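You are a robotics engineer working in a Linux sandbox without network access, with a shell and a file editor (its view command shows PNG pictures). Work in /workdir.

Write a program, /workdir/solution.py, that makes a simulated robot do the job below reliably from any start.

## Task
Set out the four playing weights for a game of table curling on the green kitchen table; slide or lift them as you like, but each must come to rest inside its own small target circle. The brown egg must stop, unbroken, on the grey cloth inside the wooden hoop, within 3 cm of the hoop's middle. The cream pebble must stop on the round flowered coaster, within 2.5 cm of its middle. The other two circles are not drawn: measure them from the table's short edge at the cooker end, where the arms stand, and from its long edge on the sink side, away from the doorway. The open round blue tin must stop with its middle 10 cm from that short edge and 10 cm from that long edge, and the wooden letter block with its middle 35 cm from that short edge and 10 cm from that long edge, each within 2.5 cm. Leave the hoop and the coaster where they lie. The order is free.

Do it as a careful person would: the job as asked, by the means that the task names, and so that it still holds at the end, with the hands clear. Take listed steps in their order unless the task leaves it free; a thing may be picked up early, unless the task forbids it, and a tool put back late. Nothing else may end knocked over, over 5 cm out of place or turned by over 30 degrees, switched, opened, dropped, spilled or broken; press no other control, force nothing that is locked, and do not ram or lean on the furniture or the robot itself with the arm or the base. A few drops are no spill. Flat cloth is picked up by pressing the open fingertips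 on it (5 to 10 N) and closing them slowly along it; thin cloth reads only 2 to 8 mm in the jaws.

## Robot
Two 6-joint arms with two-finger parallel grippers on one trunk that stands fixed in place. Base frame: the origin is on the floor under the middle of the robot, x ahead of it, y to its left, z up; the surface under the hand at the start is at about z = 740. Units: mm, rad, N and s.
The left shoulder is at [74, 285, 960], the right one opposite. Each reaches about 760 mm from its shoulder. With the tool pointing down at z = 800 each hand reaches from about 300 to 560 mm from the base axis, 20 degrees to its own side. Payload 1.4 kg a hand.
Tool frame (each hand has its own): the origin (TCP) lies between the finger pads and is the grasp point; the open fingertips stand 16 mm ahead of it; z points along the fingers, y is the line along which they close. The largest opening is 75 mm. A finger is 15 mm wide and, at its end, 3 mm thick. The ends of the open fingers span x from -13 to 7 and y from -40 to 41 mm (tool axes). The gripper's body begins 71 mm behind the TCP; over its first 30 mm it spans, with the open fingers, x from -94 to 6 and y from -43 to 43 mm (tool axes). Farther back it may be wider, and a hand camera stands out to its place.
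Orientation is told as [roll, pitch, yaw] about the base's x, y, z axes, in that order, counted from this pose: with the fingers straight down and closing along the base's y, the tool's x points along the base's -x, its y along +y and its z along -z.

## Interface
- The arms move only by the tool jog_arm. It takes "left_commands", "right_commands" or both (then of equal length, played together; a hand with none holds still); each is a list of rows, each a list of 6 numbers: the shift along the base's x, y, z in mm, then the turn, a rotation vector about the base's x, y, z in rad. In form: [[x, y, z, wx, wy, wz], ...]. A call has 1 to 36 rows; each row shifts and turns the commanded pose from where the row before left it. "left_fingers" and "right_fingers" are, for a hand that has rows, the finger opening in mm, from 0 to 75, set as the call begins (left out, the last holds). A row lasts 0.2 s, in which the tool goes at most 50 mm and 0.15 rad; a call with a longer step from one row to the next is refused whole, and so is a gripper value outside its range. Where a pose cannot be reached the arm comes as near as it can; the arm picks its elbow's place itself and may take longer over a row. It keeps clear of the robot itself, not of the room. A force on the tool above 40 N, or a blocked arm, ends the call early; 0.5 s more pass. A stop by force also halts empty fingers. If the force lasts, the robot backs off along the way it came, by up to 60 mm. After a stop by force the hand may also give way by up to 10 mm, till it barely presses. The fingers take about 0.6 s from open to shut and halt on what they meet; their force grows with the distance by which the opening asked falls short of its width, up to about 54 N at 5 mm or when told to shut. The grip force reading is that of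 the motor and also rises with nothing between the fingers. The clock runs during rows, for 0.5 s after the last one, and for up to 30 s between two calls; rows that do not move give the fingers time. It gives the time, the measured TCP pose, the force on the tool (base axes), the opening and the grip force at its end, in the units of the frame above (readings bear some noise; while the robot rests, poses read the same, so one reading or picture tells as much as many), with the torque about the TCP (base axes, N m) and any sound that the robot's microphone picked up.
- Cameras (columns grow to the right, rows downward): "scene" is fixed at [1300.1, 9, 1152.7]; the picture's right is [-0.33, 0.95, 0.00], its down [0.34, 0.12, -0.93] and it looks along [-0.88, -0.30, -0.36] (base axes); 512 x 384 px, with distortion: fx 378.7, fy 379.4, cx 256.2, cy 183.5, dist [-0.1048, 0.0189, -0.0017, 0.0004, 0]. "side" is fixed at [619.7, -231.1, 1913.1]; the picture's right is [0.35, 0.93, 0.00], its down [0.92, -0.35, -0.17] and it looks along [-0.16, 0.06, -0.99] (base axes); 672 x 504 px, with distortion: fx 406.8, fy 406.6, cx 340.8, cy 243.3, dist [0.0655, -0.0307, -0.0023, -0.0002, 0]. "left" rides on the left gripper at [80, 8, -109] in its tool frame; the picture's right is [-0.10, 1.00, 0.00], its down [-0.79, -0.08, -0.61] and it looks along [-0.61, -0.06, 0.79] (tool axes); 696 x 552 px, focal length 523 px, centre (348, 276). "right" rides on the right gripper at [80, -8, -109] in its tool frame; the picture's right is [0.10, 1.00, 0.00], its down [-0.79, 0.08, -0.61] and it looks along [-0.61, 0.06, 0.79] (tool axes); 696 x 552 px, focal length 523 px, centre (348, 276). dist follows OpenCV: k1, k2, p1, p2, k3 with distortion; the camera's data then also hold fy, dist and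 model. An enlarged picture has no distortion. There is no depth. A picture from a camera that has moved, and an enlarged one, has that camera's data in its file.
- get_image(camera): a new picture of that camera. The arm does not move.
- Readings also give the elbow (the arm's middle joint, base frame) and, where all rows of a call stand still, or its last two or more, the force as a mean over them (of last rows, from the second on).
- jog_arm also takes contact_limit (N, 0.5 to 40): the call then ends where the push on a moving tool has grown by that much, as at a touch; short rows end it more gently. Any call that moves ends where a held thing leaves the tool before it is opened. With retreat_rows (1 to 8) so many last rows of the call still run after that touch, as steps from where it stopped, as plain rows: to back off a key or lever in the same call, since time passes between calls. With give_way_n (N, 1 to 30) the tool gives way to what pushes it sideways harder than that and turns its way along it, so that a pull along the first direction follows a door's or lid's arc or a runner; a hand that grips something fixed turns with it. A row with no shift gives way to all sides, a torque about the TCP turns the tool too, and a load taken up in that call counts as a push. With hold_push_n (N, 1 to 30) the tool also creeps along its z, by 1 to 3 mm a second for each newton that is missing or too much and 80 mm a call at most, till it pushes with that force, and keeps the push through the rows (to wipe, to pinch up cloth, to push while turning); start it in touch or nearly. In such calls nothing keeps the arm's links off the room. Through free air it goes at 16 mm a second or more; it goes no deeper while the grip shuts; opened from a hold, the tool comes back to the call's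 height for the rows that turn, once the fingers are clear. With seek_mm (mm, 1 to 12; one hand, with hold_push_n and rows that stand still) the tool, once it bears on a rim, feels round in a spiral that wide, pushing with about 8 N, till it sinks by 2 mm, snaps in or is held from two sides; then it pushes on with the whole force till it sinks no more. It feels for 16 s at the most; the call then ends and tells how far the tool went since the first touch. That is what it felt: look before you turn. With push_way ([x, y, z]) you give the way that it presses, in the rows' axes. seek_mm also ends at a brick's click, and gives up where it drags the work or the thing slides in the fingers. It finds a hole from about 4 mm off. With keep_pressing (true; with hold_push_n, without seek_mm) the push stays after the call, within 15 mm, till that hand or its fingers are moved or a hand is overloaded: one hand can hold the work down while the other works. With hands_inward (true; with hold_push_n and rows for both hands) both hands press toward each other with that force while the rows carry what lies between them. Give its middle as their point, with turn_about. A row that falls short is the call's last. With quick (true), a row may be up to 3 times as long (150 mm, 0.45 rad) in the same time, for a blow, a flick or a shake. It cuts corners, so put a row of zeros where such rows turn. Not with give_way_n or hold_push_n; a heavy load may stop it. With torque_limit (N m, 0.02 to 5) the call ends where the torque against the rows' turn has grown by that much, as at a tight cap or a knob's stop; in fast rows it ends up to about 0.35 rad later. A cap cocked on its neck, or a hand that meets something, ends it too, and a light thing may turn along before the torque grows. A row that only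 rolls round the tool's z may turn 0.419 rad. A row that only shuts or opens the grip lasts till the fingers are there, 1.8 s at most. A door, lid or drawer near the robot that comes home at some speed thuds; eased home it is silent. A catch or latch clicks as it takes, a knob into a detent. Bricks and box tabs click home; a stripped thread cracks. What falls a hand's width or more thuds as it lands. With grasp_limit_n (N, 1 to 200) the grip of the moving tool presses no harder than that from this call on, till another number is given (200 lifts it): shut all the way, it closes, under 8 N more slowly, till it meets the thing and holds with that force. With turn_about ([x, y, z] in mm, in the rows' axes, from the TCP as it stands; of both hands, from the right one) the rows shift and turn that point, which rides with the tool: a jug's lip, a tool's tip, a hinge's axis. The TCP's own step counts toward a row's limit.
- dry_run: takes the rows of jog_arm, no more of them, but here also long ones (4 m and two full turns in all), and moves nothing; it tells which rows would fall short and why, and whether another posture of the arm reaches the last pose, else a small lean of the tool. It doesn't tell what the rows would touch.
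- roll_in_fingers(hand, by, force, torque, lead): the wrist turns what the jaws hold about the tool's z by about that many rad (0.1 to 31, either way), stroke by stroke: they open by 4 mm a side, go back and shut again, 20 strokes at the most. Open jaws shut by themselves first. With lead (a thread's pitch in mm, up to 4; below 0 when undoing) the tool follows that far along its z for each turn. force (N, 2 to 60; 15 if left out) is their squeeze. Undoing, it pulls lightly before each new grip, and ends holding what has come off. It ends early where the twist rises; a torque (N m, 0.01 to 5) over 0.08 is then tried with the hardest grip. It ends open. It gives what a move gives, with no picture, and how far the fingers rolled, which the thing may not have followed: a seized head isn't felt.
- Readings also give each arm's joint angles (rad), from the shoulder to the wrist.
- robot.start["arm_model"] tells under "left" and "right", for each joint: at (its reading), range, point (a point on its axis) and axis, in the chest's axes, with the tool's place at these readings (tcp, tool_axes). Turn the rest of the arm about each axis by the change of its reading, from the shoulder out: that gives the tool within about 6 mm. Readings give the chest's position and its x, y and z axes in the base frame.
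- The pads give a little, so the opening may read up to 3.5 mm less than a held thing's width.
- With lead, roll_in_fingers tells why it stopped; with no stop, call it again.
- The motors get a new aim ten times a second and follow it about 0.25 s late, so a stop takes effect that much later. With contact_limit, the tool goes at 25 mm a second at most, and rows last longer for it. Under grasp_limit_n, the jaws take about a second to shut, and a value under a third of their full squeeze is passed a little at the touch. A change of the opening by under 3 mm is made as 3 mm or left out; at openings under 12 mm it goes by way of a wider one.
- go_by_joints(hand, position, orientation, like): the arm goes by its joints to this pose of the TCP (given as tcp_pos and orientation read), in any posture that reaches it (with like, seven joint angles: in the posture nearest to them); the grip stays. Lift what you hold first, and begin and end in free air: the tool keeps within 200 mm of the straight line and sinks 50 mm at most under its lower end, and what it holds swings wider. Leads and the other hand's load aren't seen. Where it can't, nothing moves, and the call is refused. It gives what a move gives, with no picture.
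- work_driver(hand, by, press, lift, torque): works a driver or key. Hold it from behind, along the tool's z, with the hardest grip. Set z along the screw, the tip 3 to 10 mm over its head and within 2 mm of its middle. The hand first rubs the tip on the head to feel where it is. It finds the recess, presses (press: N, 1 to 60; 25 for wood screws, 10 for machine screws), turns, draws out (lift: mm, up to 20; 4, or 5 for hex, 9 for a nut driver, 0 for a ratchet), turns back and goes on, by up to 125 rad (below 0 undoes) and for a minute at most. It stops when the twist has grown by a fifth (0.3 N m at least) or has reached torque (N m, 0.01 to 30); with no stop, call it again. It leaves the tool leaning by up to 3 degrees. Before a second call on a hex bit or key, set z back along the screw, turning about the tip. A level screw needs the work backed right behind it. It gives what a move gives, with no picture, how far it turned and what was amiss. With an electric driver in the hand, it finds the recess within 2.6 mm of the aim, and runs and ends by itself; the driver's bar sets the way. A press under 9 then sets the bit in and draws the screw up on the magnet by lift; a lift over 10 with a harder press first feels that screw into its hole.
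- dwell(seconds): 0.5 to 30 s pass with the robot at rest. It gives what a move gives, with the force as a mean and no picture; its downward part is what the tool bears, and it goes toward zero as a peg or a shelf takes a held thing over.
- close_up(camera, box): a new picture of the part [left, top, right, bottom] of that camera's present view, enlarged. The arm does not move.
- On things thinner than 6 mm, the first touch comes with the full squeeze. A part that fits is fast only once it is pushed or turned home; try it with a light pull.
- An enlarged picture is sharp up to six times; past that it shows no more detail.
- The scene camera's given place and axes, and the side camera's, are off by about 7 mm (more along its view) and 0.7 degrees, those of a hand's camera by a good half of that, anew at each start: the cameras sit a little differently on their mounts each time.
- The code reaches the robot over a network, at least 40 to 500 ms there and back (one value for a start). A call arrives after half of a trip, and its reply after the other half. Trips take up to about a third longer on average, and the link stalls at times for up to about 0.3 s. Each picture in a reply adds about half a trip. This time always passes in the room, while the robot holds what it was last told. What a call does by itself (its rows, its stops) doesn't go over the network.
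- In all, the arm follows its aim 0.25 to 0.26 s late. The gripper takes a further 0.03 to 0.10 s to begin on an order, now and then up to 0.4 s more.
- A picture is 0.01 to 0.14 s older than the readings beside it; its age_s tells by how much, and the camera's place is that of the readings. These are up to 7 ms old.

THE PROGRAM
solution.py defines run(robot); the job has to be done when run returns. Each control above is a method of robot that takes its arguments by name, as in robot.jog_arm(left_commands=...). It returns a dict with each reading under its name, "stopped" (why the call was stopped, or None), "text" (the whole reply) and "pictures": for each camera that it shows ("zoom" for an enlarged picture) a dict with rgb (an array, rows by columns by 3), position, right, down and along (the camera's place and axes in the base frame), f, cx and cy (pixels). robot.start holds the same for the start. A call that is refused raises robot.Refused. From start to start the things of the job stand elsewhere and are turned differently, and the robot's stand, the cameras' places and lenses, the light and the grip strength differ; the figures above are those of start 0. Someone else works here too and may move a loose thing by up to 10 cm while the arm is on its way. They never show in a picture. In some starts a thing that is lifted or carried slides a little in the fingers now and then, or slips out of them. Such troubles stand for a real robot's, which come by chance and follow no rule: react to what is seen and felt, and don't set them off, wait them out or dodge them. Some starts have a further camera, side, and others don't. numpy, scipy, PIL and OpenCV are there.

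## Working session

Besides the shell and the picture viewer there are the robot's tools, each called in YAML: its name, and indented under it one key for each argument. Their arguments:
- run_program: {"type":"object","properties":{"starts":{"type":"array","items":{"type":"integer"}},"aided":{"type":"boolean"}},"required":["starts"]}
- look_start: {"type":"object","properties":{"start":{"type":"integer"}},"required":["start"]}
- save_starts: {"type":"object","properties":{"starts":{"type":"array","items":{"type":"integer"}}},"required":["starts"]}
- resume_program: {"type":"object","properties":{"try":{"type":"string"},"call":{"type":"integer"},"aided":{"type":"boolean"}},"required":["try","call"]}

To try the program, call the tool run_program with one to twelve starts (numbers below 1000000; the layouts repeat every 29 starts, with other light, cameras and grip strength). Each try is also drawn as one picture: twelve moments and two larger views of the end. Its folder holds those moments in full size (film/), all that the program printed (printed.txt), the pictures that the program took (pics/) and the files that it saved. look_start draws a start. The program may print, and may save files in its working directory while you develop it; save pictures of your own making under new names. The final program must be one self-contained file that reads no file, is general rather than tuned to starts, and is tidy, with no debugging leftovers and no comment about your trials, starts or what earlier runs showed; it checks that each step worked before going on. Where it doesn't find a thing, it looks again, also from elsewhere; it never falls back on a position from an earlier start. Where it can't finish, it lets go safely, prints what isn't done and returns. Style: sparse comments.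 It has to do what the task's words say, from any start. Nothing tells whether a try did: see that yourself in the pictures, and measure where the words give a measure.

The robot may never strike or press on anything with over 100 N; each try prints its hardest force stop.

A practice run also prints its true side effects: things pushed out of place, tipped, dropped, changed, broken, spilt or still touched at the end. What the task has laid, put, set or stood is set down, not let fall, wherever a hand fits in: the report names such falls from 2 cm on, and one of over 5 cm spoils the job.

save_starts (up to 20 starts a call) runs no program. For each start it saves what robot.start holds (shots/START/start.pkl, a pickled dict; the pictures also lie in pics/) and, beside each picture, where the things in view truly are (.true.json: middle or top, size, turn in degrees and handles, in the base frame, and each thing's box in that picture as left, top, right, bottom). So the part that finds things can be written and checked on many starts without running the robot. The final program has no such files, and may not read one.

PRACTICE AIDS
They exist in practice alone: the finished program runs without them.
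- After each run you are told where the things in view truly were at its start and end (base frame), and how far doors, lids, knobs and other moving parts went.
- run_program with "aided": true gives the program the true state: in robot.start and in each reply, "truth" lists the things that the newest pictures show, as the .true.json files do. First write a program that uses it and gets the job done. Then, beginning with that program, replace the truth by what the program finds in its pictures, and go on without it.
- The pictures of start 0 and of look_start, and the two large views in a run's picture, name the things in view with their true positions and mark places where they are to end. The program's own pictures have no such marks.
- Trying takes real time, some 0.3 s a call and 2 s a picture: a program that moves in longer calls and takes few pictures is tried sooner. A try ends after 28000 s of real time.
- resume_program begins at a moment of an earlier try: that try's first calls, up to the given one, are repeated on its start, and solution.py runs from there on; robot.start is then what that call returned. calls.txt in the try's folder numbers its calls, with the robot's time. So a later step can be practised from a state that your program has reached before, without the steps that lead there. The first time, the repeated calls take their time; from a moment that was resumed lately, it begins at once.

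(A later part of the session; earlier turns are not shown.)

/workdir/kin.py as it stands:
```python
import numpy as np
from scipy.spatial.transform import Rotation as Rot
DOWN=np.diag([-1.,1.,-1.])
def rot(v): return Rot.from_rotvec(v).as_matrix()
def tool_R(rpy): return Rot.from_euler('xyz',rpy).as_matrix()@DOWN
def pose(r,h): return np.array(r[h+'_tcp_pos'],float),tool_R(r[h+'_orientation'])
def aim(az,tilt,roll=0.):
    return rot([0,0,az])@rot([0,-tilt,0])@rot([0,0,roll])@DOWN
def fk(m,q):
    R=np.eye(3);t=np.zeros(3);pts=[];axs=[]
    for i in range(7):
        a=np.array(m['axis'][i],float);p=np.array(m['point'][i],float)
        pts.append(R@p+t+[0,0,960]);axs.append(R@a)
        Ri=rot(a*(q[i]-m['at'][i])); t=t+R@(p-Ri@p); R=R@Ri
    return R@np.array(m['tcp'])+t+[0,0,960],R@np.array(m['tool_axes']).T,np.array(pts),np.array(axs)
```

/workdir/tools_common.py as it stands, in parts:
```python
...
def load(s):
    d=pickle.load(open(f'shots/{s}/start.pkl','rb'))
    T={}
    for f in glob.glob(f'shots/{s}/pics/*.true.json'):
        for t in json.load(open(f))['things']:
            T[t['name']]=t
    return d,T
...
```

View /workdir/pics/a.png

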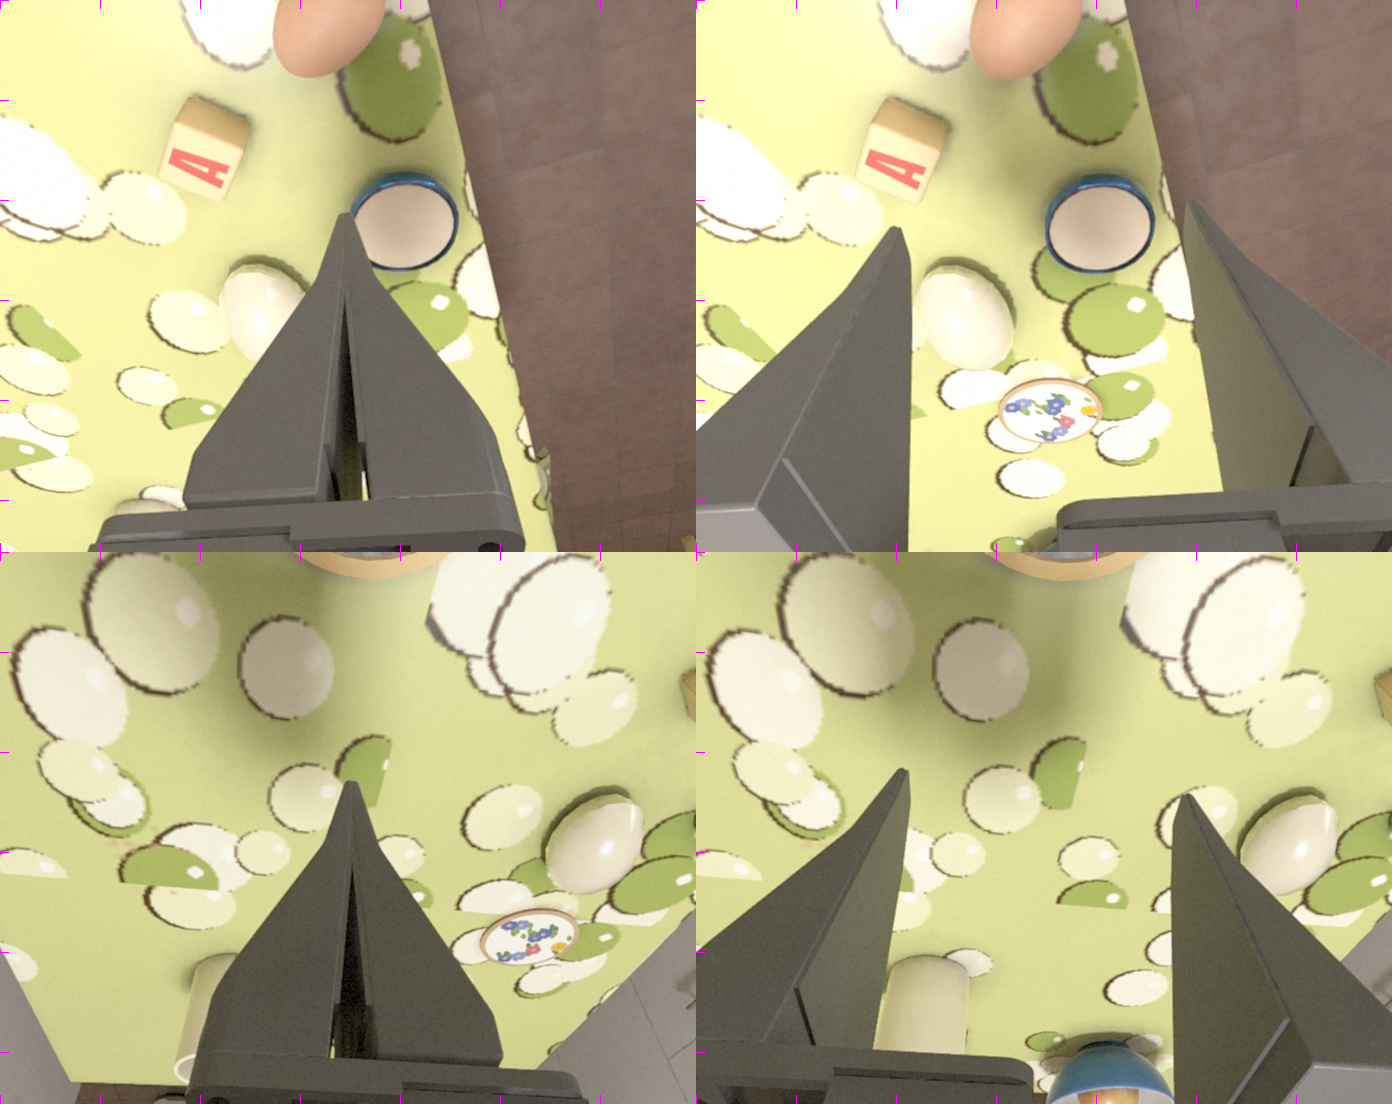

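```bash
cd /workdir; cat > t1.py <<'E'
from kin import *; from tools_common import *
np.set_printoptions(precision=1,suppress=True,linewidth=150)
d,T=load(0)
for h in ('left','right'):
    p,R=pose(d,h); c=d['pictures'][h]; Rc=np.array([c['right'],c['down'],c['along']])
    print(h,R.T@(c['position']-p),np.round(Rc@R,4).tolist())
p,R=pose(d,'left'); c=d['pictures']['left']; Rc=np.array([c['right'],c['down'],c['along']])@R; o=R.T@(c['position']-p)
def tri(a,b,s):
    ra=np.array([(a[0]-348)/523.4,(a[1]-276)/523.4,1])@Rc; rb=np.array([(b[0]-348)/523.4,(b[1]-276)/523.4,1])@Rc
    t=np.linalg.lstsq(np.c_[ra,-rb],-np.array([0,37.5*s,0]),rcond=None)[0]; return o+ra*t[0]
for n,a,b,s in [('tip',(342,213),(197,228),-1),('kink',(318,280),(146,294),-1),('pad',(328,444),(88,459),-1),('tipR',(350,213),(496,201),1),('kinkR',(372,278),(552,258),1),('padR',(367,442),(616,427),1),('inner base',(318,490),(58,510),-1)]:
    print(n,tri(a,b,s))
m=d['arm_model']['right']
for q in ([0,0,0,np.pi/2,np.pi/2,np.pi/2,0],[0,np.pi/2,0,0,0,np.pi/2,0],[0,0.5,0,1,0.3,1.2,0.4]):
    p,R,P,A=fk(m,q); print(p,np.round(R,3).tolist()); print(P); print(np.round(A,3).tolist())
E
python3 t1.py
```

```text
left [  80.2    7.6 -108.8] [[-0.0995, 0.995, 0.0016], [-0.7868, -0.0778, -0.6123], [-0.6092, -0.0623, 0.7905]]
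right [  80.3   -6.9 -110. ] [[0.096, 0.9953, 0.0007], [-0.787, 0.0763, -0.6124], [-0.6095, 0.0583, 0.7907]]
tip [12.5 -0.9  5.2]
kink [ 12.7  -5.7 -21.8]
pad [ 12.6  -2.3 -62. ]
tipR [10.1  0.9  8.8]
kinkR [ 12.    5.7 -21.5]
padR [ 10.5   3.4 -60.6]
inner base [ 12.9  -3.4 -69.5]
[ 281.  -300.  1043.7] [[-1.0, -0.0, 0.0], [-0.0, 1.0, -0.0], [-0.0, -0.0, -1.0]]
[[  60.  -300.   919.1]
 [  80.  -300.   960. ]
 [  80.  -300.   960. ]
 [  80.  -300.  1224. ]
 [ 325.  -299.9 1284. ]
 [ 364.5 -300.  1210. ]
 [ 325.  -300.  1174.7]]
[[0.0, 0.0, 1.0], [-0.0, 1.0, 0.0], [0.0, 0.0, 0.0], [-0.0, 1.0, 0.0], [-0.0, 1.0, 0.0], [-1.0, 0.0, -0.0], [0.0, -0.0, -1.0]]
[ 829.2 -300.   975.9] [[0.0, -0.0, 1.0], [0.0, 1.0, 0.0], [-1.0, 0.0, 0.0]]
[[  60.  -300.   919.1]
 [  80.  -300.   960. ]
 [  80.  -300.   960. ]
 [ 344.  -300.   959.9]
 [ 588.9 -299.9 1019.9]
 [ 662.9 -300.  1059.4]
 [ 698.2 -300.  1019.9]]
[[0.0, 0.0, 1.0], [-0.0, 1.0, 0.0], [0.0, 0.0, 0.0], [-0.0, 1.0, 0.0], [-0.0, 1.0, 0.0], [0.0, 0.0, -1.0], [1.0, 0.0, 0.0]]
[ 654.5 -223.7 1178.7] [[-0.347, -0.237, 0.908], [0.363, 0.858, 0.362], [-0.865, 0.455, -0.212]]
[[  60.  -300.   919.1]
 [  80.  -300.   960. ]
 [  80.  -300.   960. ]
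 [ 206.6 -300.  1191.7]
 [ 446.7 -299.9 1268.8]
 [ 527.7 -300.  1290.5]
 [ 550.8 -287.2 1244.5]]
[[0.0, 0.0, 1.0], [-0.0, 1.0, 0.0], [0.0, 0.0, 0.0], [-0.0, 1.0, 0.0], [-0.0, 1.0, -0.0], [-0.227, 0.0, -0.974], [0.908, 0.362, -0.212]]
```

```bash
cd /workdir; mkdir -p src; cat > src/a_kin.py <<'E'
"""Sets out the four weights for table curling.

The pattern of the tablecloth serves as a map: every hand picture is fitted to it, which
tells where the hand truly is. Things are found by their colours and outlines.
"""
import cv2
import numpy as np
from scipy import ndimage
from scipy.optimize import least_squares
from scipy.spatial.transform import Rotation

TABLE_Z = 740.0
SIDE = {"left": 1, "right": -1}
UP = np.array([0.0, 0.0, 1.0])


# ---------------------------------------------------------------- geometry and kinematics

SHOULDER_OUT, UPPER_ARM, FOREARM, ELBOW_BEND, WRIST = 20.0, 264.0, 252.2, 0.2402, 74.0
WRIST_TO_TCP = np.array([44.0, 0.0, 166.3])
JOINT_MIN = np.array([-2.4, -1.53, ELBOW_BEND, -1.53, -1.53, -2.05])
JOINT_MAX = np.array([2.4, 2.05, 3.05, 1.53, 1.53, 2.05])


def norm(v):
    return np.linalg.norm(v, axis=-1)


def wrap(angle, period=2 * np.pi):
    return (angle + period / 2) % period - period / 2


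def polar(angle, radius=1.0):
    return np.stack([radius * np.cos(angle), radius * np.sin(angle)], -1)


def bearing(v):
    return np.arctan2(v[..., 1], v[..., 0])


def lifted(xy, z):
    xy = np.asarray(xy, float)
    return np.concatenate([xy, np.broadcast_to(z, xy.shape[:-1])[..., None]], -1)


def turn(vector):
    return Rotation.from_rotvec(vector).as_matrix()


def turn_vector(matrix):
    return Rotation.from_matrix(matrix).as_rotvec()


def about(axis, angle):
    angle = np.asarray(angle, float)
    return turn(angle.reshape(-1, 1) * np.eye(3)[axis]).reshape(angle.shape + (3, 3))


def tool_axes(yaw, lean=0.0):
    """Fingers down, closing level across `yaw`, their tips leaning out toward `yaw`."""
    return about(2, yaw) @ about(1, np.pi - np.asarray(lean))


def forward(base, q):
    swing, upper, bend, pitch, yaw, roll = np.moveaxis(q, -1, 0)
    links = [(UPPER_ARM, upper), (FOREARM, upper + bend - ELBOW_BEND), (WRIST, upper + bend + pitch)]
    out = SHOULDER_OUT + sum(length * np.sin(angle) for length, angle in links)
    high = sum(length * np.cos(angle) for length, angle in links)
    axes = about(2, swing) @ about(1, links[2][1]) @ about(0, yaw) @ about(2, roll)
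    return base + lifted(polar(swing, out), high) + axes @ WRIST_TO_TCP, axes


def inverse(base, tcp, axes):
    """Joint angles for these poses; the elbow is straight where they lie too far."""
    wrist = tcp - axes @ WRIST_TO_TCP - base
    swing = bearing(wrist)
    m = about(2, -swing) @ axes
    hang = np.arctan2(m[..., 0, 2], m[..., 2, 2]) % (2 * np.pi)
    out = norm(wrist[..., :2]) - SHOULDER_OUT - WRIST * np.sin(hang)
    high = wrist[..., 2] - WRIST * np.cos(hang)
    cosine = (out**2 + high**2 - UPPER_ARM**2 - FOREARM**2) / (2 * UPPER_ARM * FOREARM)
    elbow = np.arccos(np.clip(cosine, -1, 1))
    upper = np.arctan2(out, high) - np.arctan2(FOREARM * np.sin(elbow), UPPER_ARM + FOREARM * np.cos(elbow))
    bend = elbow + ELBOW_BEND
    yaw = -np.arcsin(np.clip(m[..., 1, 2], -1, 1))
    return np.stack([swing, upper, bend, hang - upper - bend, yaw, np.arctan2(m[..., 1, 0], m[..., 1, 1])], -1)


def joint_room(q):
    return np.minimum(q - JOINT_MIN, JOINT_MAX - q).min(-1)
E
cat > exp2.py <<'E'
import pickle
def run(robot):
    log=[]; st={'r':robot.start}
    base={h:np.array([60,300.*s,960]) for h,s in SIDE.items()}
    def read(h):
        r=st['r']; return np.array(r[h+'_tcp_pos'],float),Rotation.from_euler('xyz',r[h+'_orientation']).as_matrix()@about(1,np.pi)
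    def rows(P,R): return np.c_[np.diff(P,axis=0),turn_vector(R[1:]@R[:-1].transpose(0,2,1))]
    def go(h,p,R,f=None):
        q0=inverse(base[h],*read(h)); q1=inverse(base[h],np.array(p,float),R)
        if joint_room(q1)<0.03: print('LIMIT',h,np.round(q1,2))
        for n in range(2,80):
            t=np.linspace(0,1,n+1); t=0.4*t+0.6*t*t*(3-2*t)
            d=rows(*forward(base[h],q0+np.outer(t,q1-q0)))
            if norm(d[:,:3]).max()<45 and norm(d[:,3:]).max()<.145: break
        for i in range(0,n,36):
            kw={h+'_commands':d[i:i+36].tolist()}
            if f is not None: kw[h+'_fingers']=f
            st['r']=robot.jog_arm(**kw)
        a,A=read(h)
        if norm(a-p)>12 or st['r']['stopped']: print(h,np.round(p),'err',np.round(a-p,1),st['r']['stopped'],st['r']['text'][-600:])
    def park(h):
        az=SIDE[h]*0.75; go(h,lifted(base[h][:2]+polar(az,250),980),tool_axes(az))
    def snap(h):
        r=robot.get_image(camera=h); log.append((h,r['pictures'][h],{k:v for k,v in st['r'].items() if k not in('pictures','text')},r.get('truth')))
    for h in SIDE: park(h)
    r=robot.get_image(camera='scene'); pic=r['pictures']['scene']; log.append(('scene',pic,None,r.get('truth')))
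    X,Y=np.meshgrid(np.arange(150,1150,10.),np.arange(-850,850,10.)); P=np.stack([X,Y,0*X+740],-1).reshape(-1,3)
    K=np.array([[pic['f'],0,pic['cx']],[0,pic['fy'],pic['cy']],[0,0,1]])
    Q=(P-pic['position'])@np.array([pic['right'],pic['down'],pic['along']]).T
    ok=(Q[:,2]>100)&(np.abs(Q[:,0])<Q[:,2])&(np.abs(Q[:,1])<Q[:,2]); P,Q=P[ok],Q[ok]
    uv=cv2.projectPoints(Q,np.zeros(3),np.zeros(3),K,np.array(pic['dist']))[0][:,0].astype(int)
    ok=(uv>=0).all(1)&(uv<[512,384]).all(1); P,uv=P[ok],uv[ok]
    c=pic['rgb'][uv[:,1],uv[:,0]].astype(float)
    g=(c[:,1]>.93*c[:,0])&(c[:,2]<.75*c[:,1])&(c[:,1]>70)
    near=g&(norm(P[:,:2])<750); mid=P[near,:2].mean(0)
    lo,hi=np.maximum(np.percentile(uv[g],.3,axis=0)-[15,30],0),np.minimum(np.percentile(uv[g],99.7,axis=0)+15,[512,384])
    print('mid',mid,lo,hi)
    w,hh=200,150
    for x in np.linspace(lo[0],hi[0]-w,int(np.ceil((hi[0]-lo[0]-10)/(w-10)))):
        for y in np.linspace(lo[1],hi[1]-hh,max(1,int(np.ceil((hi[1]-lo[1]-10)/(hh-10))))):
            r=robot.close_up(camera='scene',box=[int(x),int(y),int(x)+w,int(y)+hh]); log.append(('zoom',r['pictures']['zoom'],None,None))
    for h,s in SIDE.items():
        d=mid+[0,90*s]-base[h][:2]; az=bearing(d); hub=base[h][:2]+polar(az,np.clip(norm(d),300,400))
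        go(h,lifted(hub,950),tool_axes(az),75); snap(h)
        st['r']=robot.jog_arm(**{h+'_commands':[[0]*6]*3,h+'_fingers':0}); snap(h)
        for ro in (.95,1.9,-.95,-1.9):
            go(h,lifted(hub,950),tool_axes(az+ro*s)); snap(h)
        park(h)
    pickle.dump((robot.start,log),open('log.pkl','wb'))
    if PROBE:
        h='right'; go(h,[330,-300,790],tool_axes(0.),75)
        print(robot.dry_run(right_commands=[[-10,0,0,0,0,0]]*25)['text'])
        go(h,[330,-100,850],tool_axes(0.),75)
        r=robot.dry_run(right_commands=[[-10,0,0,0,0,0]]*25); print(r)
        print(robot.dry_run(right_commands=[[0,0,0,0,0,1.57]]+[[-10,0,0,0,0,0]]*25)['text'])
        print(robot.dry_run(right_commands=[[10,0,0,0,0,0]]*25)['text'])
        go(h,[400,-100,850],tool_axes(0.5),75)
        for d in [(0,0,-20),(0,0,-5),(0,0,-5),(0,0,-2),(0,0,-2),(0,0,2),(0,0,2),(0,0,2),(0,0,2),(0,0,2),(-1,2,0),(-1,2,0),(-1,2,0),(-1,2,0),(1,-2,0),(1,-2,0),(1,-2,0),(1,-2,0),(1,-2,0),(2,1,0),(2,1,0),(2,1,0),(2,1,0),(0,0,0),(0,0,0)]:
            a,_=read(h); st['r']=robot.jog_arm(right_commands=[list(d)+[0]*3]); b,_=read(h); print(d,np.round(b-a,1),st['r']['right_ft_force'])
        st['r']=robot.jog_arm(right_commands=[[40,0,0,0,0,0]]*6); print(st['r'])
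E
(cat src/a_kin.py; echo PROBE=True; cat exp2.py) > solution.py; python3 -c "
exec(open('src/a_kin.py').read())
from tools_common import *
for s in (0,1,5):
  d,T=load(s)
  for h,k in SIDE.items():
    p=np.array(d[h+'_tcp_pos']);R=Rotation.from_euler('xyz',d[h+'_orientation']).as_matrix()@about(1,np.pi); b=np.array([60,300*k,960.])
    q=inverse(b,p,R); print(np.round(q,3),d[h+'_joint angles'],np.abs(forward(b,q)[0]-p).max())
print(set(tuple(np.round(load(s)[0]['chest position'])) for s in range(40)))
"
```

```text
[-0.813  0.385  1.521  1.229 -0.007 -0.81 ] [0.813, 0.384, 0.0, 1.522, 1.229, 1.576, 0.808] 1.1368683772161603e-13
[ 0.089  0.221  1.738  1.176 -0.007  0.089] [0.089, 0.222, 0.0, 1.738, 1.176, 1.564, 0.089] 0.0
[-0.437  0.098  1.626  1.415  0.006 -0.439] [0.436, 0.098, 0.0, 1.627, 1.415, 1.564, 0.438] 1.7053025658242404e-13
[ 0.75   0.262  1.422  1.472 -0.006  0.745] [0.75, 0.262, 0.0, 1.421, 1.473, 1.566, 0.745] 1.1368683772161603e-13
[-0.524  0.246  1.601  1.3    0.004 -0.524] [0.524, 0.246, 0.0, 1.602, 1.3, 1.567, 0.524] 1.1368683772161603e-13
[0.427 0.453 1.425 1.253 0.    0.425] [0.428, 0.456, 0.0, 1.422, 1.255, 1.571, 0.426] 1.7053025658242404e-13
{(np.float64(-0.0), np.float64(-0.0), np.float64(960.0))}
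```

run_program:
  starts: [8]
  aided: true

```text
start 8: the program ran to its end; ended at 85 s after 66 calls; force stops 0; side effects: none; picture: runs/007_start8/film.png
truly, at the start (base frame, mm): egg middle [238.0, 214.0, 761.0], turned -150.0 degrees; darning hoop middle [299.0, -137.0, 744.0], turned -77.0 degrees; pebble middle [533.0, 224.0, 761.0], turned 0.0 degrees; cork coaster middle [711.0, 113.0, 742.0], turned -155.0 degrees; tin of silver polish middle [339.0, 70.0, 748.0], turned -85.0 degrees; kitchen table top [625.0, -50.0, 740.0], turned 0.0 degrees; alphabet block middle [418.0, -39.0, 758.0], turned -117.0 degrees
truly, at the end (base frame, mm): egg middle [238.0, 214.0, 761.0], turned -150.0 degrees; darning hoop middle [299.0, -137.0, 744.0], turned -77.0 degrees; pebble middle [533.0, 224.0, 761.0], turned 0.0 degrees; cork coaster middle [711.0, 113.0, 742.0], turned -155.0 degrees; tin of silver polish middle [339.0, 70.0, 748.0], turned -85.0 degrees; kitchen table top [625.0, -50.0, 740.0], turned 0.0 degrees; alphabet block middle [418.0, -39.0, 758.0], turned -117.0 degrees; mug middle [726.0, -190.0, 787.0], turned 0.0 degrees; teaspoon middle [886.0, -150.0, 747.0], turned 0.0 degrees; apple middle [910.0, 70.0, 781.0], turned 0.0 degrees; cereal bowl middle [910.0, 70.0, 774.0], turned 0.0 degrees
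tation': [0.012, 0.011, 0.736], 'left_ft_force': [2.2, 2.1, -0.3], 'left_ft_torque': [0.02, -0.04, -0.05], 'left_grip_width': 0.0, 'left_gripper_force': 44.9, 'left_joint angles': [-0.742, 0.099, 0.0, 1.71, 1.342, 1.583, -0.005], 'left_elbow': [93.9, 331.0, 1223.0], 'right_tcp_pos': [500.6, -94.2, 830.6], 'right_orientation': [0.002, -0.026, 0.49], 'right_ft_force': [0.5, 1.0, 1.4], 'right_ft_torque': [0.01, -0.02, -0.04], 'right_grip_width': 74.9, 'right_gripper_force': 0.1, 'right_joint angles': [0.44, 1.339, 0.0, 0.267, 1.51, 1.567, -0.051], 'right_elbow': [310.2, -181.9, 1021.1], 'right hand out of reach, approached as far as the arm can': 'row 3 (row 3: joint 4 at its end (1 is at the shoulder); short by 32.0 mm and 0.0 rad)', "right joints allow a turn about the tool's z of": [2.094, -1.92], 'chest position': [-0.1, -0.1, 960.0], 'chest axes': [[1.0, 0.0, 0.0], [0.0, 1.0, 0.0], [0.0, 0.0, 1.0]], 'truth': [{'name': 'egg', 'centre': [238.0, 214.0, 761.0], 'size': [56.0, 43.0, 42.0], 'yaw': -150.0, 'tilt': 0, 'foot_top_z': [740.0, 782.0]}, {'name': 'darning hoop', 'centre': [299.0, -137.0, 744.0], 'size': [132.0, 139.0, 8.0], 'yaw': -77.0, 'tilt': 0, 'foot_top_z': [740.0, 748.0]}, {'name': 'pebble', 'centre': [533.0, 224.0, 761.0], 'size': [90.0, 60.0, 43.0], 'yaw': 0.0, 'tilt': 0, 'foot_top_z': [740.0, 783.0]}, {'name': 'cork coaster', 'centre': [711.0, 113.0, 742.0], 'size': [90.0, 90.0, 4.0], 'yaw': -155.0, 'tilt': 0, 'foot_top_z': [740.0, 744.0]}, {'name': 'tin of silver polish', 'centre': [339.0, 70.0, 748.0], 'size': [66.0, 66.0, 16.0], 'yaw': -85.0, 'tilt': 0, 'foot_top_z': [740.0, 756.0]}, {'name': 'kitchen table', 'top': [625.0, -50.0, 740.0], 'size': [800.0, 560.0], 'yaw': 0.0}, {'name': 'alphabet block', 'centre': [418.0, -39.0, 758.0], 'size': [36.0, 36.0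, 36.0], 'yaw': -117.0, 'tilt': 0, 'foot_top_z': [740.0, 776.0]}, {'name': 'mug', 'centre': [726.0, -190.0, 787.0], 'size': [116.0, 78.0, 95.0], 'yaw': 0.0, 'tilt': 0, 'foot_top_z': [740.0, 835.0], 'handles': [[780.0, -190.0, 795.0]]}, {'name': 'teaspoon', 'centre': [886.0, -150.0, 747.0], 'size': [140.0, 29.0, 14.0], 'yaw': 0.0, 'tilt': 0, 'foot_top_z': [740.0, 754.0], 'handles': [[867.0, -150.0, 747.0]]}, {'name': 'apple', 'centre': [910.0, 70.0, 781.0], 'size': [75.0, 75.0, 65.0], 'yaw': 0.0, 'tilt': 0, 'foot_top_z': [748.0, 813.0]}, {'name': 'cereal bowl', 'centre': [910.0, 70.0, 774.0], 'size': [150.0, 148.0, 68.0], 'yaw': 0.0, 'tilt': 0, 'foot_top_z': [740.0, 808.0]}], 'pictures': {}}
```

```bash
cd /workdir; cut -c1-900 runs/007_start8/printed.txt | head -80; cat > showlog.py <<'E'
import pickle,cv2,numpy as np,sys
st,L=pickle.load(open(sys.argv[1]+'/log.pkl','rb'))
Z=[cv2.resize(p['rgb'],(400,310),interpolation=cv2.INTER_AREA) for k,p,*_ in L]
while len(Z)%5: Z.append(Z[0]*0)
cv2.imwrite('pics/a.png',np.vstack([np.hstack(Z[i:i+5]) for i in range(0,len(Z),5)])[...,::-1])
E
python3 showlog.py runs/007_start8
```

```text
mid [466.78939034  16.21140143] [ 27.077 120.   ] [404.    348.923]
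right hand would fall short: row 13, 14, 15, 16, 17, 18, 19, 20, 21, 22, 23, 24, 25 (row 13: the arm would meet the robot's body; short by 9.0 mm and 0.0 rad; no clear posture reaches the last pose from here)
{'stopped': None, 'text': "right hand would fall short: row 16, 17, 18, 19, 20, 21, 22, 23, 24, 25 (row 16: the arm would meet the robot's body; short by 5.0 mm and 0.0 rad; no clear posture reaches the last pose from here)", 'right hand would fall short': "row 16, 17, 18, 19, 20, 21, 22, 23, 24, 25 (row 16: the arm would meet the robot's body; short by 5.0 mm and 0.0 rad; no clear posture reaches the last pose from here)", 'truth': [{'name': 'egg', 'centre': [238.0, 214.0, 761.0], 'size': [56.0, 43.0, 42.0], 'yaw': -150.0, 'tilt': 0, 'foot_top_z': [740.0, 782.0]}, {'name': 'darning hoop', 'centre': [299.0, -137.0, 744.0], 'size': [132.0, 139.0, 8.0], 'yaw': -77.0, 'tilt': 0, 'foot_top_z': [740.0, 748.0]}, {'name': 'pebble', 'centre': [533.0, 224.0, 761.0], 'size': [90.0, 60.0, 43.0], 'yaw': 0.0, 'tilt': 0, 'foot_top_z': [740.0, 783.0]}, {'name': 'cork coaster', 'centre': [711.0, 113.0, 
right hand would fall short: row 14, 15, 16, 17, 18, 19, 20, 21, 22, 23, 24, 25, 26 (row 14: the arm would meet the robot's body; short by 13.0 mm and 0.0 rad; no clear posture reaches the last pose from here)
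right hand would fall short: row 18, 19, 20, 21, 22, 23, 24, 25 (row 18: joint 4 at its end (1 is at the shoulder); short by 11.0 mm and 0.0 rad; no clear posture reaches the last pose from here; it does with the tool turned by [0.367, -0.367, 0.0] rad about the base axes)
(0, 0, -20) [  3.2   1.5 -16.3] [-0.2, -0.6, 2.0]
(0, 0, -5) [-0.9 -0.3 -5.1] [-0.2, 0.8, 0.5]
(0, 0, -5) [ 0.6 -0.1 -4.8] [0.0, 0.5, 1.0]
(0, 0, -2) [ 0.2  0.3 -1. ] [-0.6, 0.7, 2.7]
(0, 0, -2) [-0.3 -0.3 -2. ] [0.1, 0.7, 2.3]
(0, 0, 2) [0.  0.  0.1] [-1.3, 0.1, 2.2]
(0, 0, 2) [ 0.1 -1.2 -0.3] [-0.4, 0.4, 0.4]
(0, 0, 2) [-0.5 -0.2  0.1] [-1.2, -0.4, 0.4]
(0, 0, 2) [-0.9 -0.4  0.2] [0.1, 0.1, -0.1]
(0, 0, 2) [-1.5 -1.1  0.6] [-1.6, -0.6, -1.9]
(-1, 2, 0) [-0.7  0.9 -0.1] [-1.4, -1.1, -0.8]
(-1, 2, 0) [-0.4  0.7  0.5] [-2.2, -1.5, -1.1]
(-1, 2, 0) [-1.   1.3 -0.1] [-1.4, -1.9, -1.5]
(-1, 2, 0) [-1.   2.5  0.4] [-5.1, -4.1, -0.2]
(1, -2, 0) [ 0.5 -0.6  0. ] [-2.6, -1.6, -0.9]
(1, -2, 0) [ 0.3 -0.8  0.1] [-1.2, -0.9, -0.7]
(1, -2, 0) [ 0.8 -1.1 -0.1] [0.3, 0.5, 0.0]
(1, -2, 0) [ 1.6 -2.4  0. ] [-1.2, 0.1, -0.2]
(1, -2, 0) [ 1.4 -2.   0.1] [-0.1, 1.1, -0.2]
(2, 1, 0) [0.4 0.2 0.7] [-7.4, -2.5, -0.4]
(2, 1, 0) [3.9 2.  3.4] [-4.6, -1.7, 0.2]
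(2, 1, 0) [1.6 1.  0.4] [-5.9, -2.6, -0.2]
(2, 1, 0) [ 2.5  1.8 -0.3] [-7.8, -4.1, -0.9]
(0, 0, 0) [0.3 0.1 0.4] [-4.5, -1.6, -0.1]
(0, 0, 0) [0. 0. 0.] [-5.0, -2.3, -0.5]
{'stopped': None, 'text': "time: 85.1\nleft_tcp_pos: [244.3, 471.7, 983.3]\nleft_orientation: [0.012, 0.011, 0.736]\nleft_ft_force: [2.2, 2.1, -0.3]\nleft_ft_torque: [0.02, -0.04, -0.05]\nleft_grip_width: 0.0\nleft_gripper_force: 44.9\nleft_joint angles: [-0.742, 0.099, 0.0, 1.71, 1.342, 1.583, -0.005]\nleft_elbow: [93.9, 331.0, 1223.0]\nright_tcp_pos: [500.6, -94.2, 830.6]\nright_orientation: [0.002, -0.026, 0.49]\nright_ft_force: [0.5, 1.0, 1.4]\nright_ft_torque: [0.01, -0.02, -0.04]\nright_grip_width: 74.9\nright_gripper_force: 0.1\nright_joint angles: [0.44, 1.339, 0.0, 0.267, 1.51, 1.567, -0.051]\nright_elbow: [310.2, -181.9, 1021.1]\nright hand out of reach, approached as far as the arm can: row 3 (row 3: joint 4 at its end (1 is at the shoulder); short by 32.0 mm and 0.0 rad)\nright joints allow a turn about the tool's z of: [2.094, -1.92]\nchest position: [-0.1, -0.1, 960.0]\nche
```

View /workdir/pics/a.png

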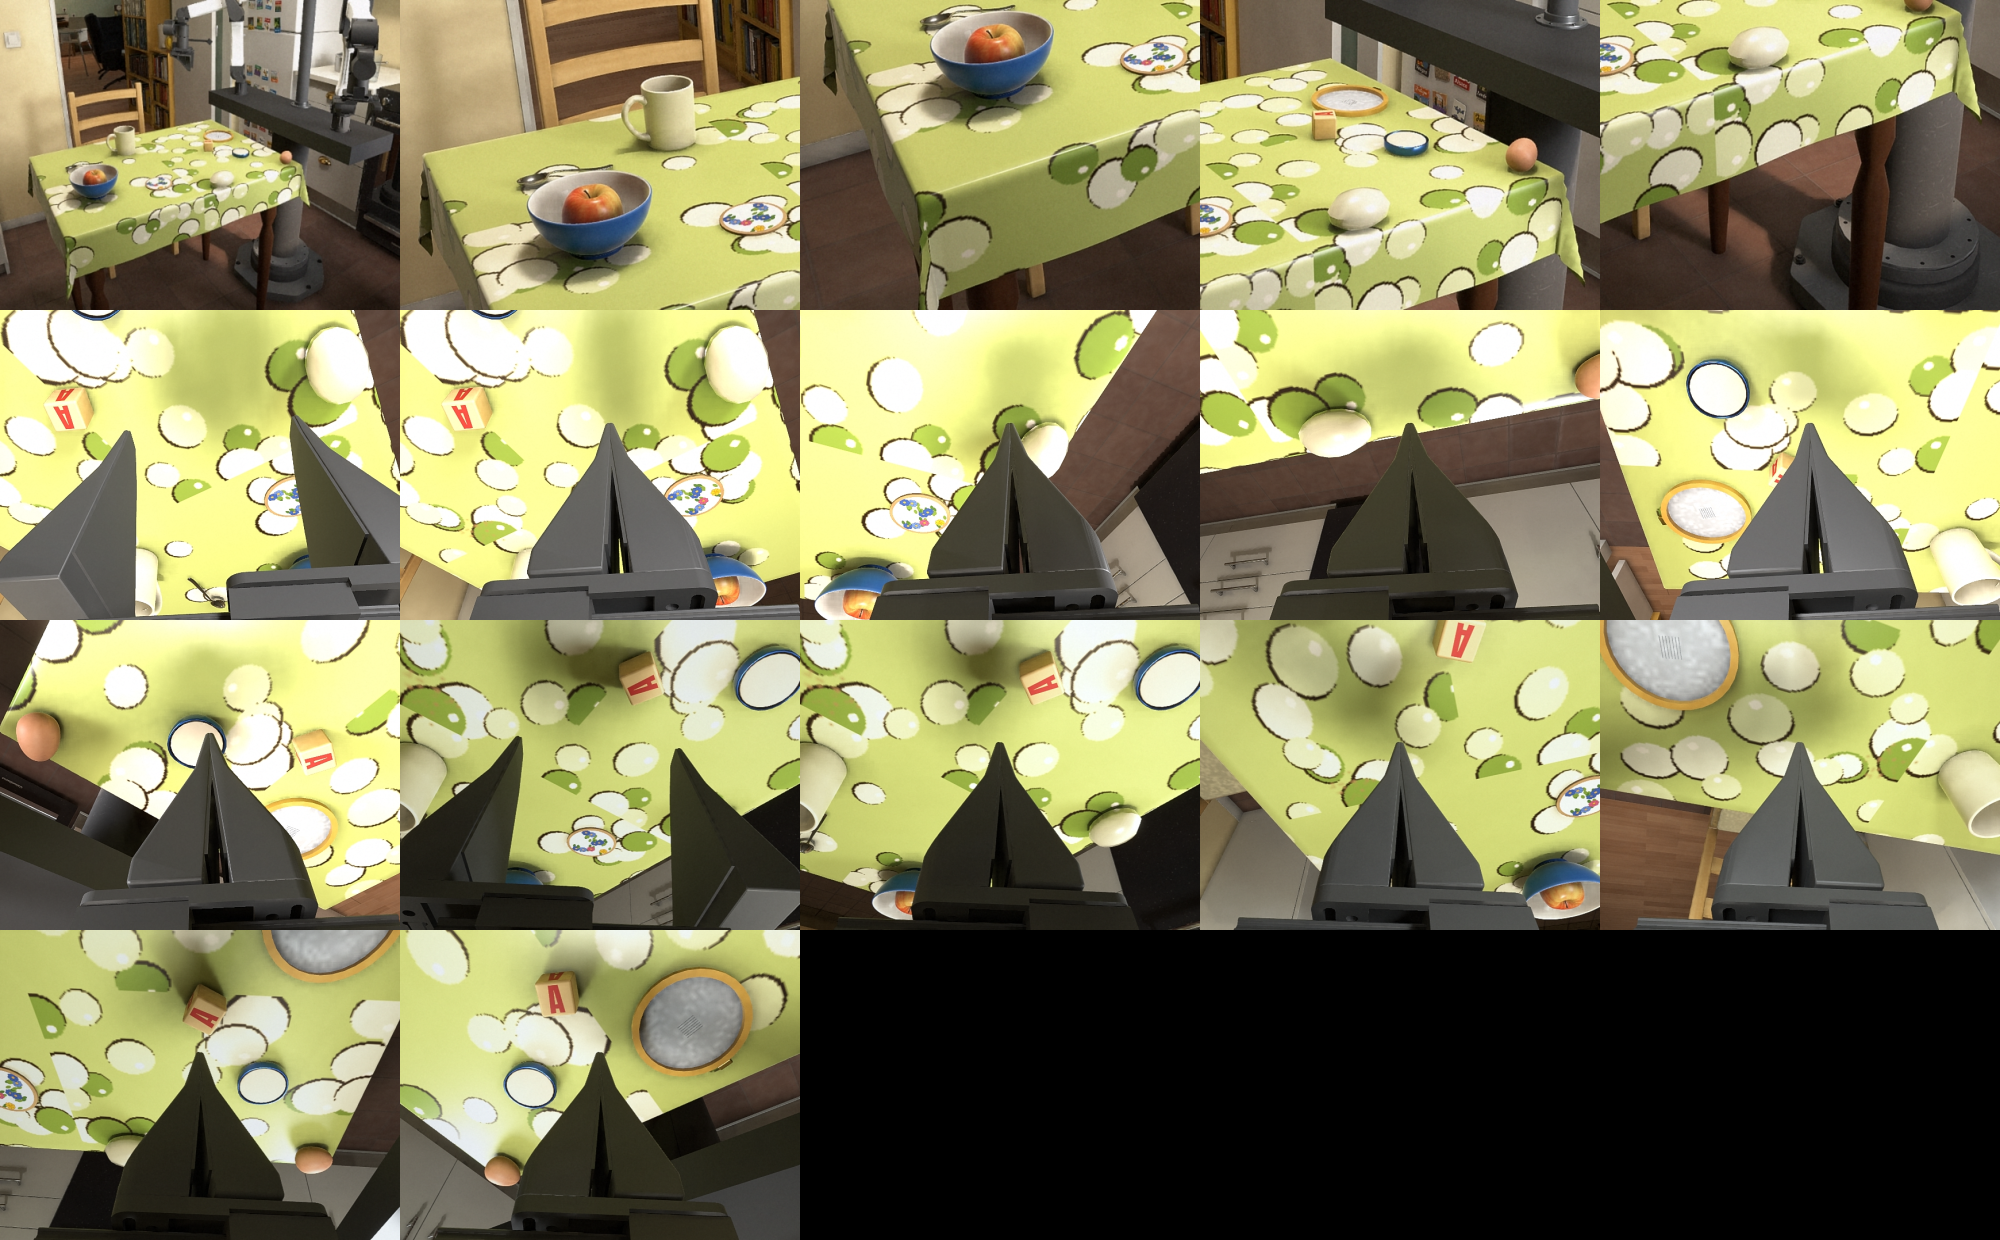

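```bash
cd /workdir; (cat src/a_kin.py; echo PROBE=False; cat exp2.py) > solution.py
```

```text
(no output)
```

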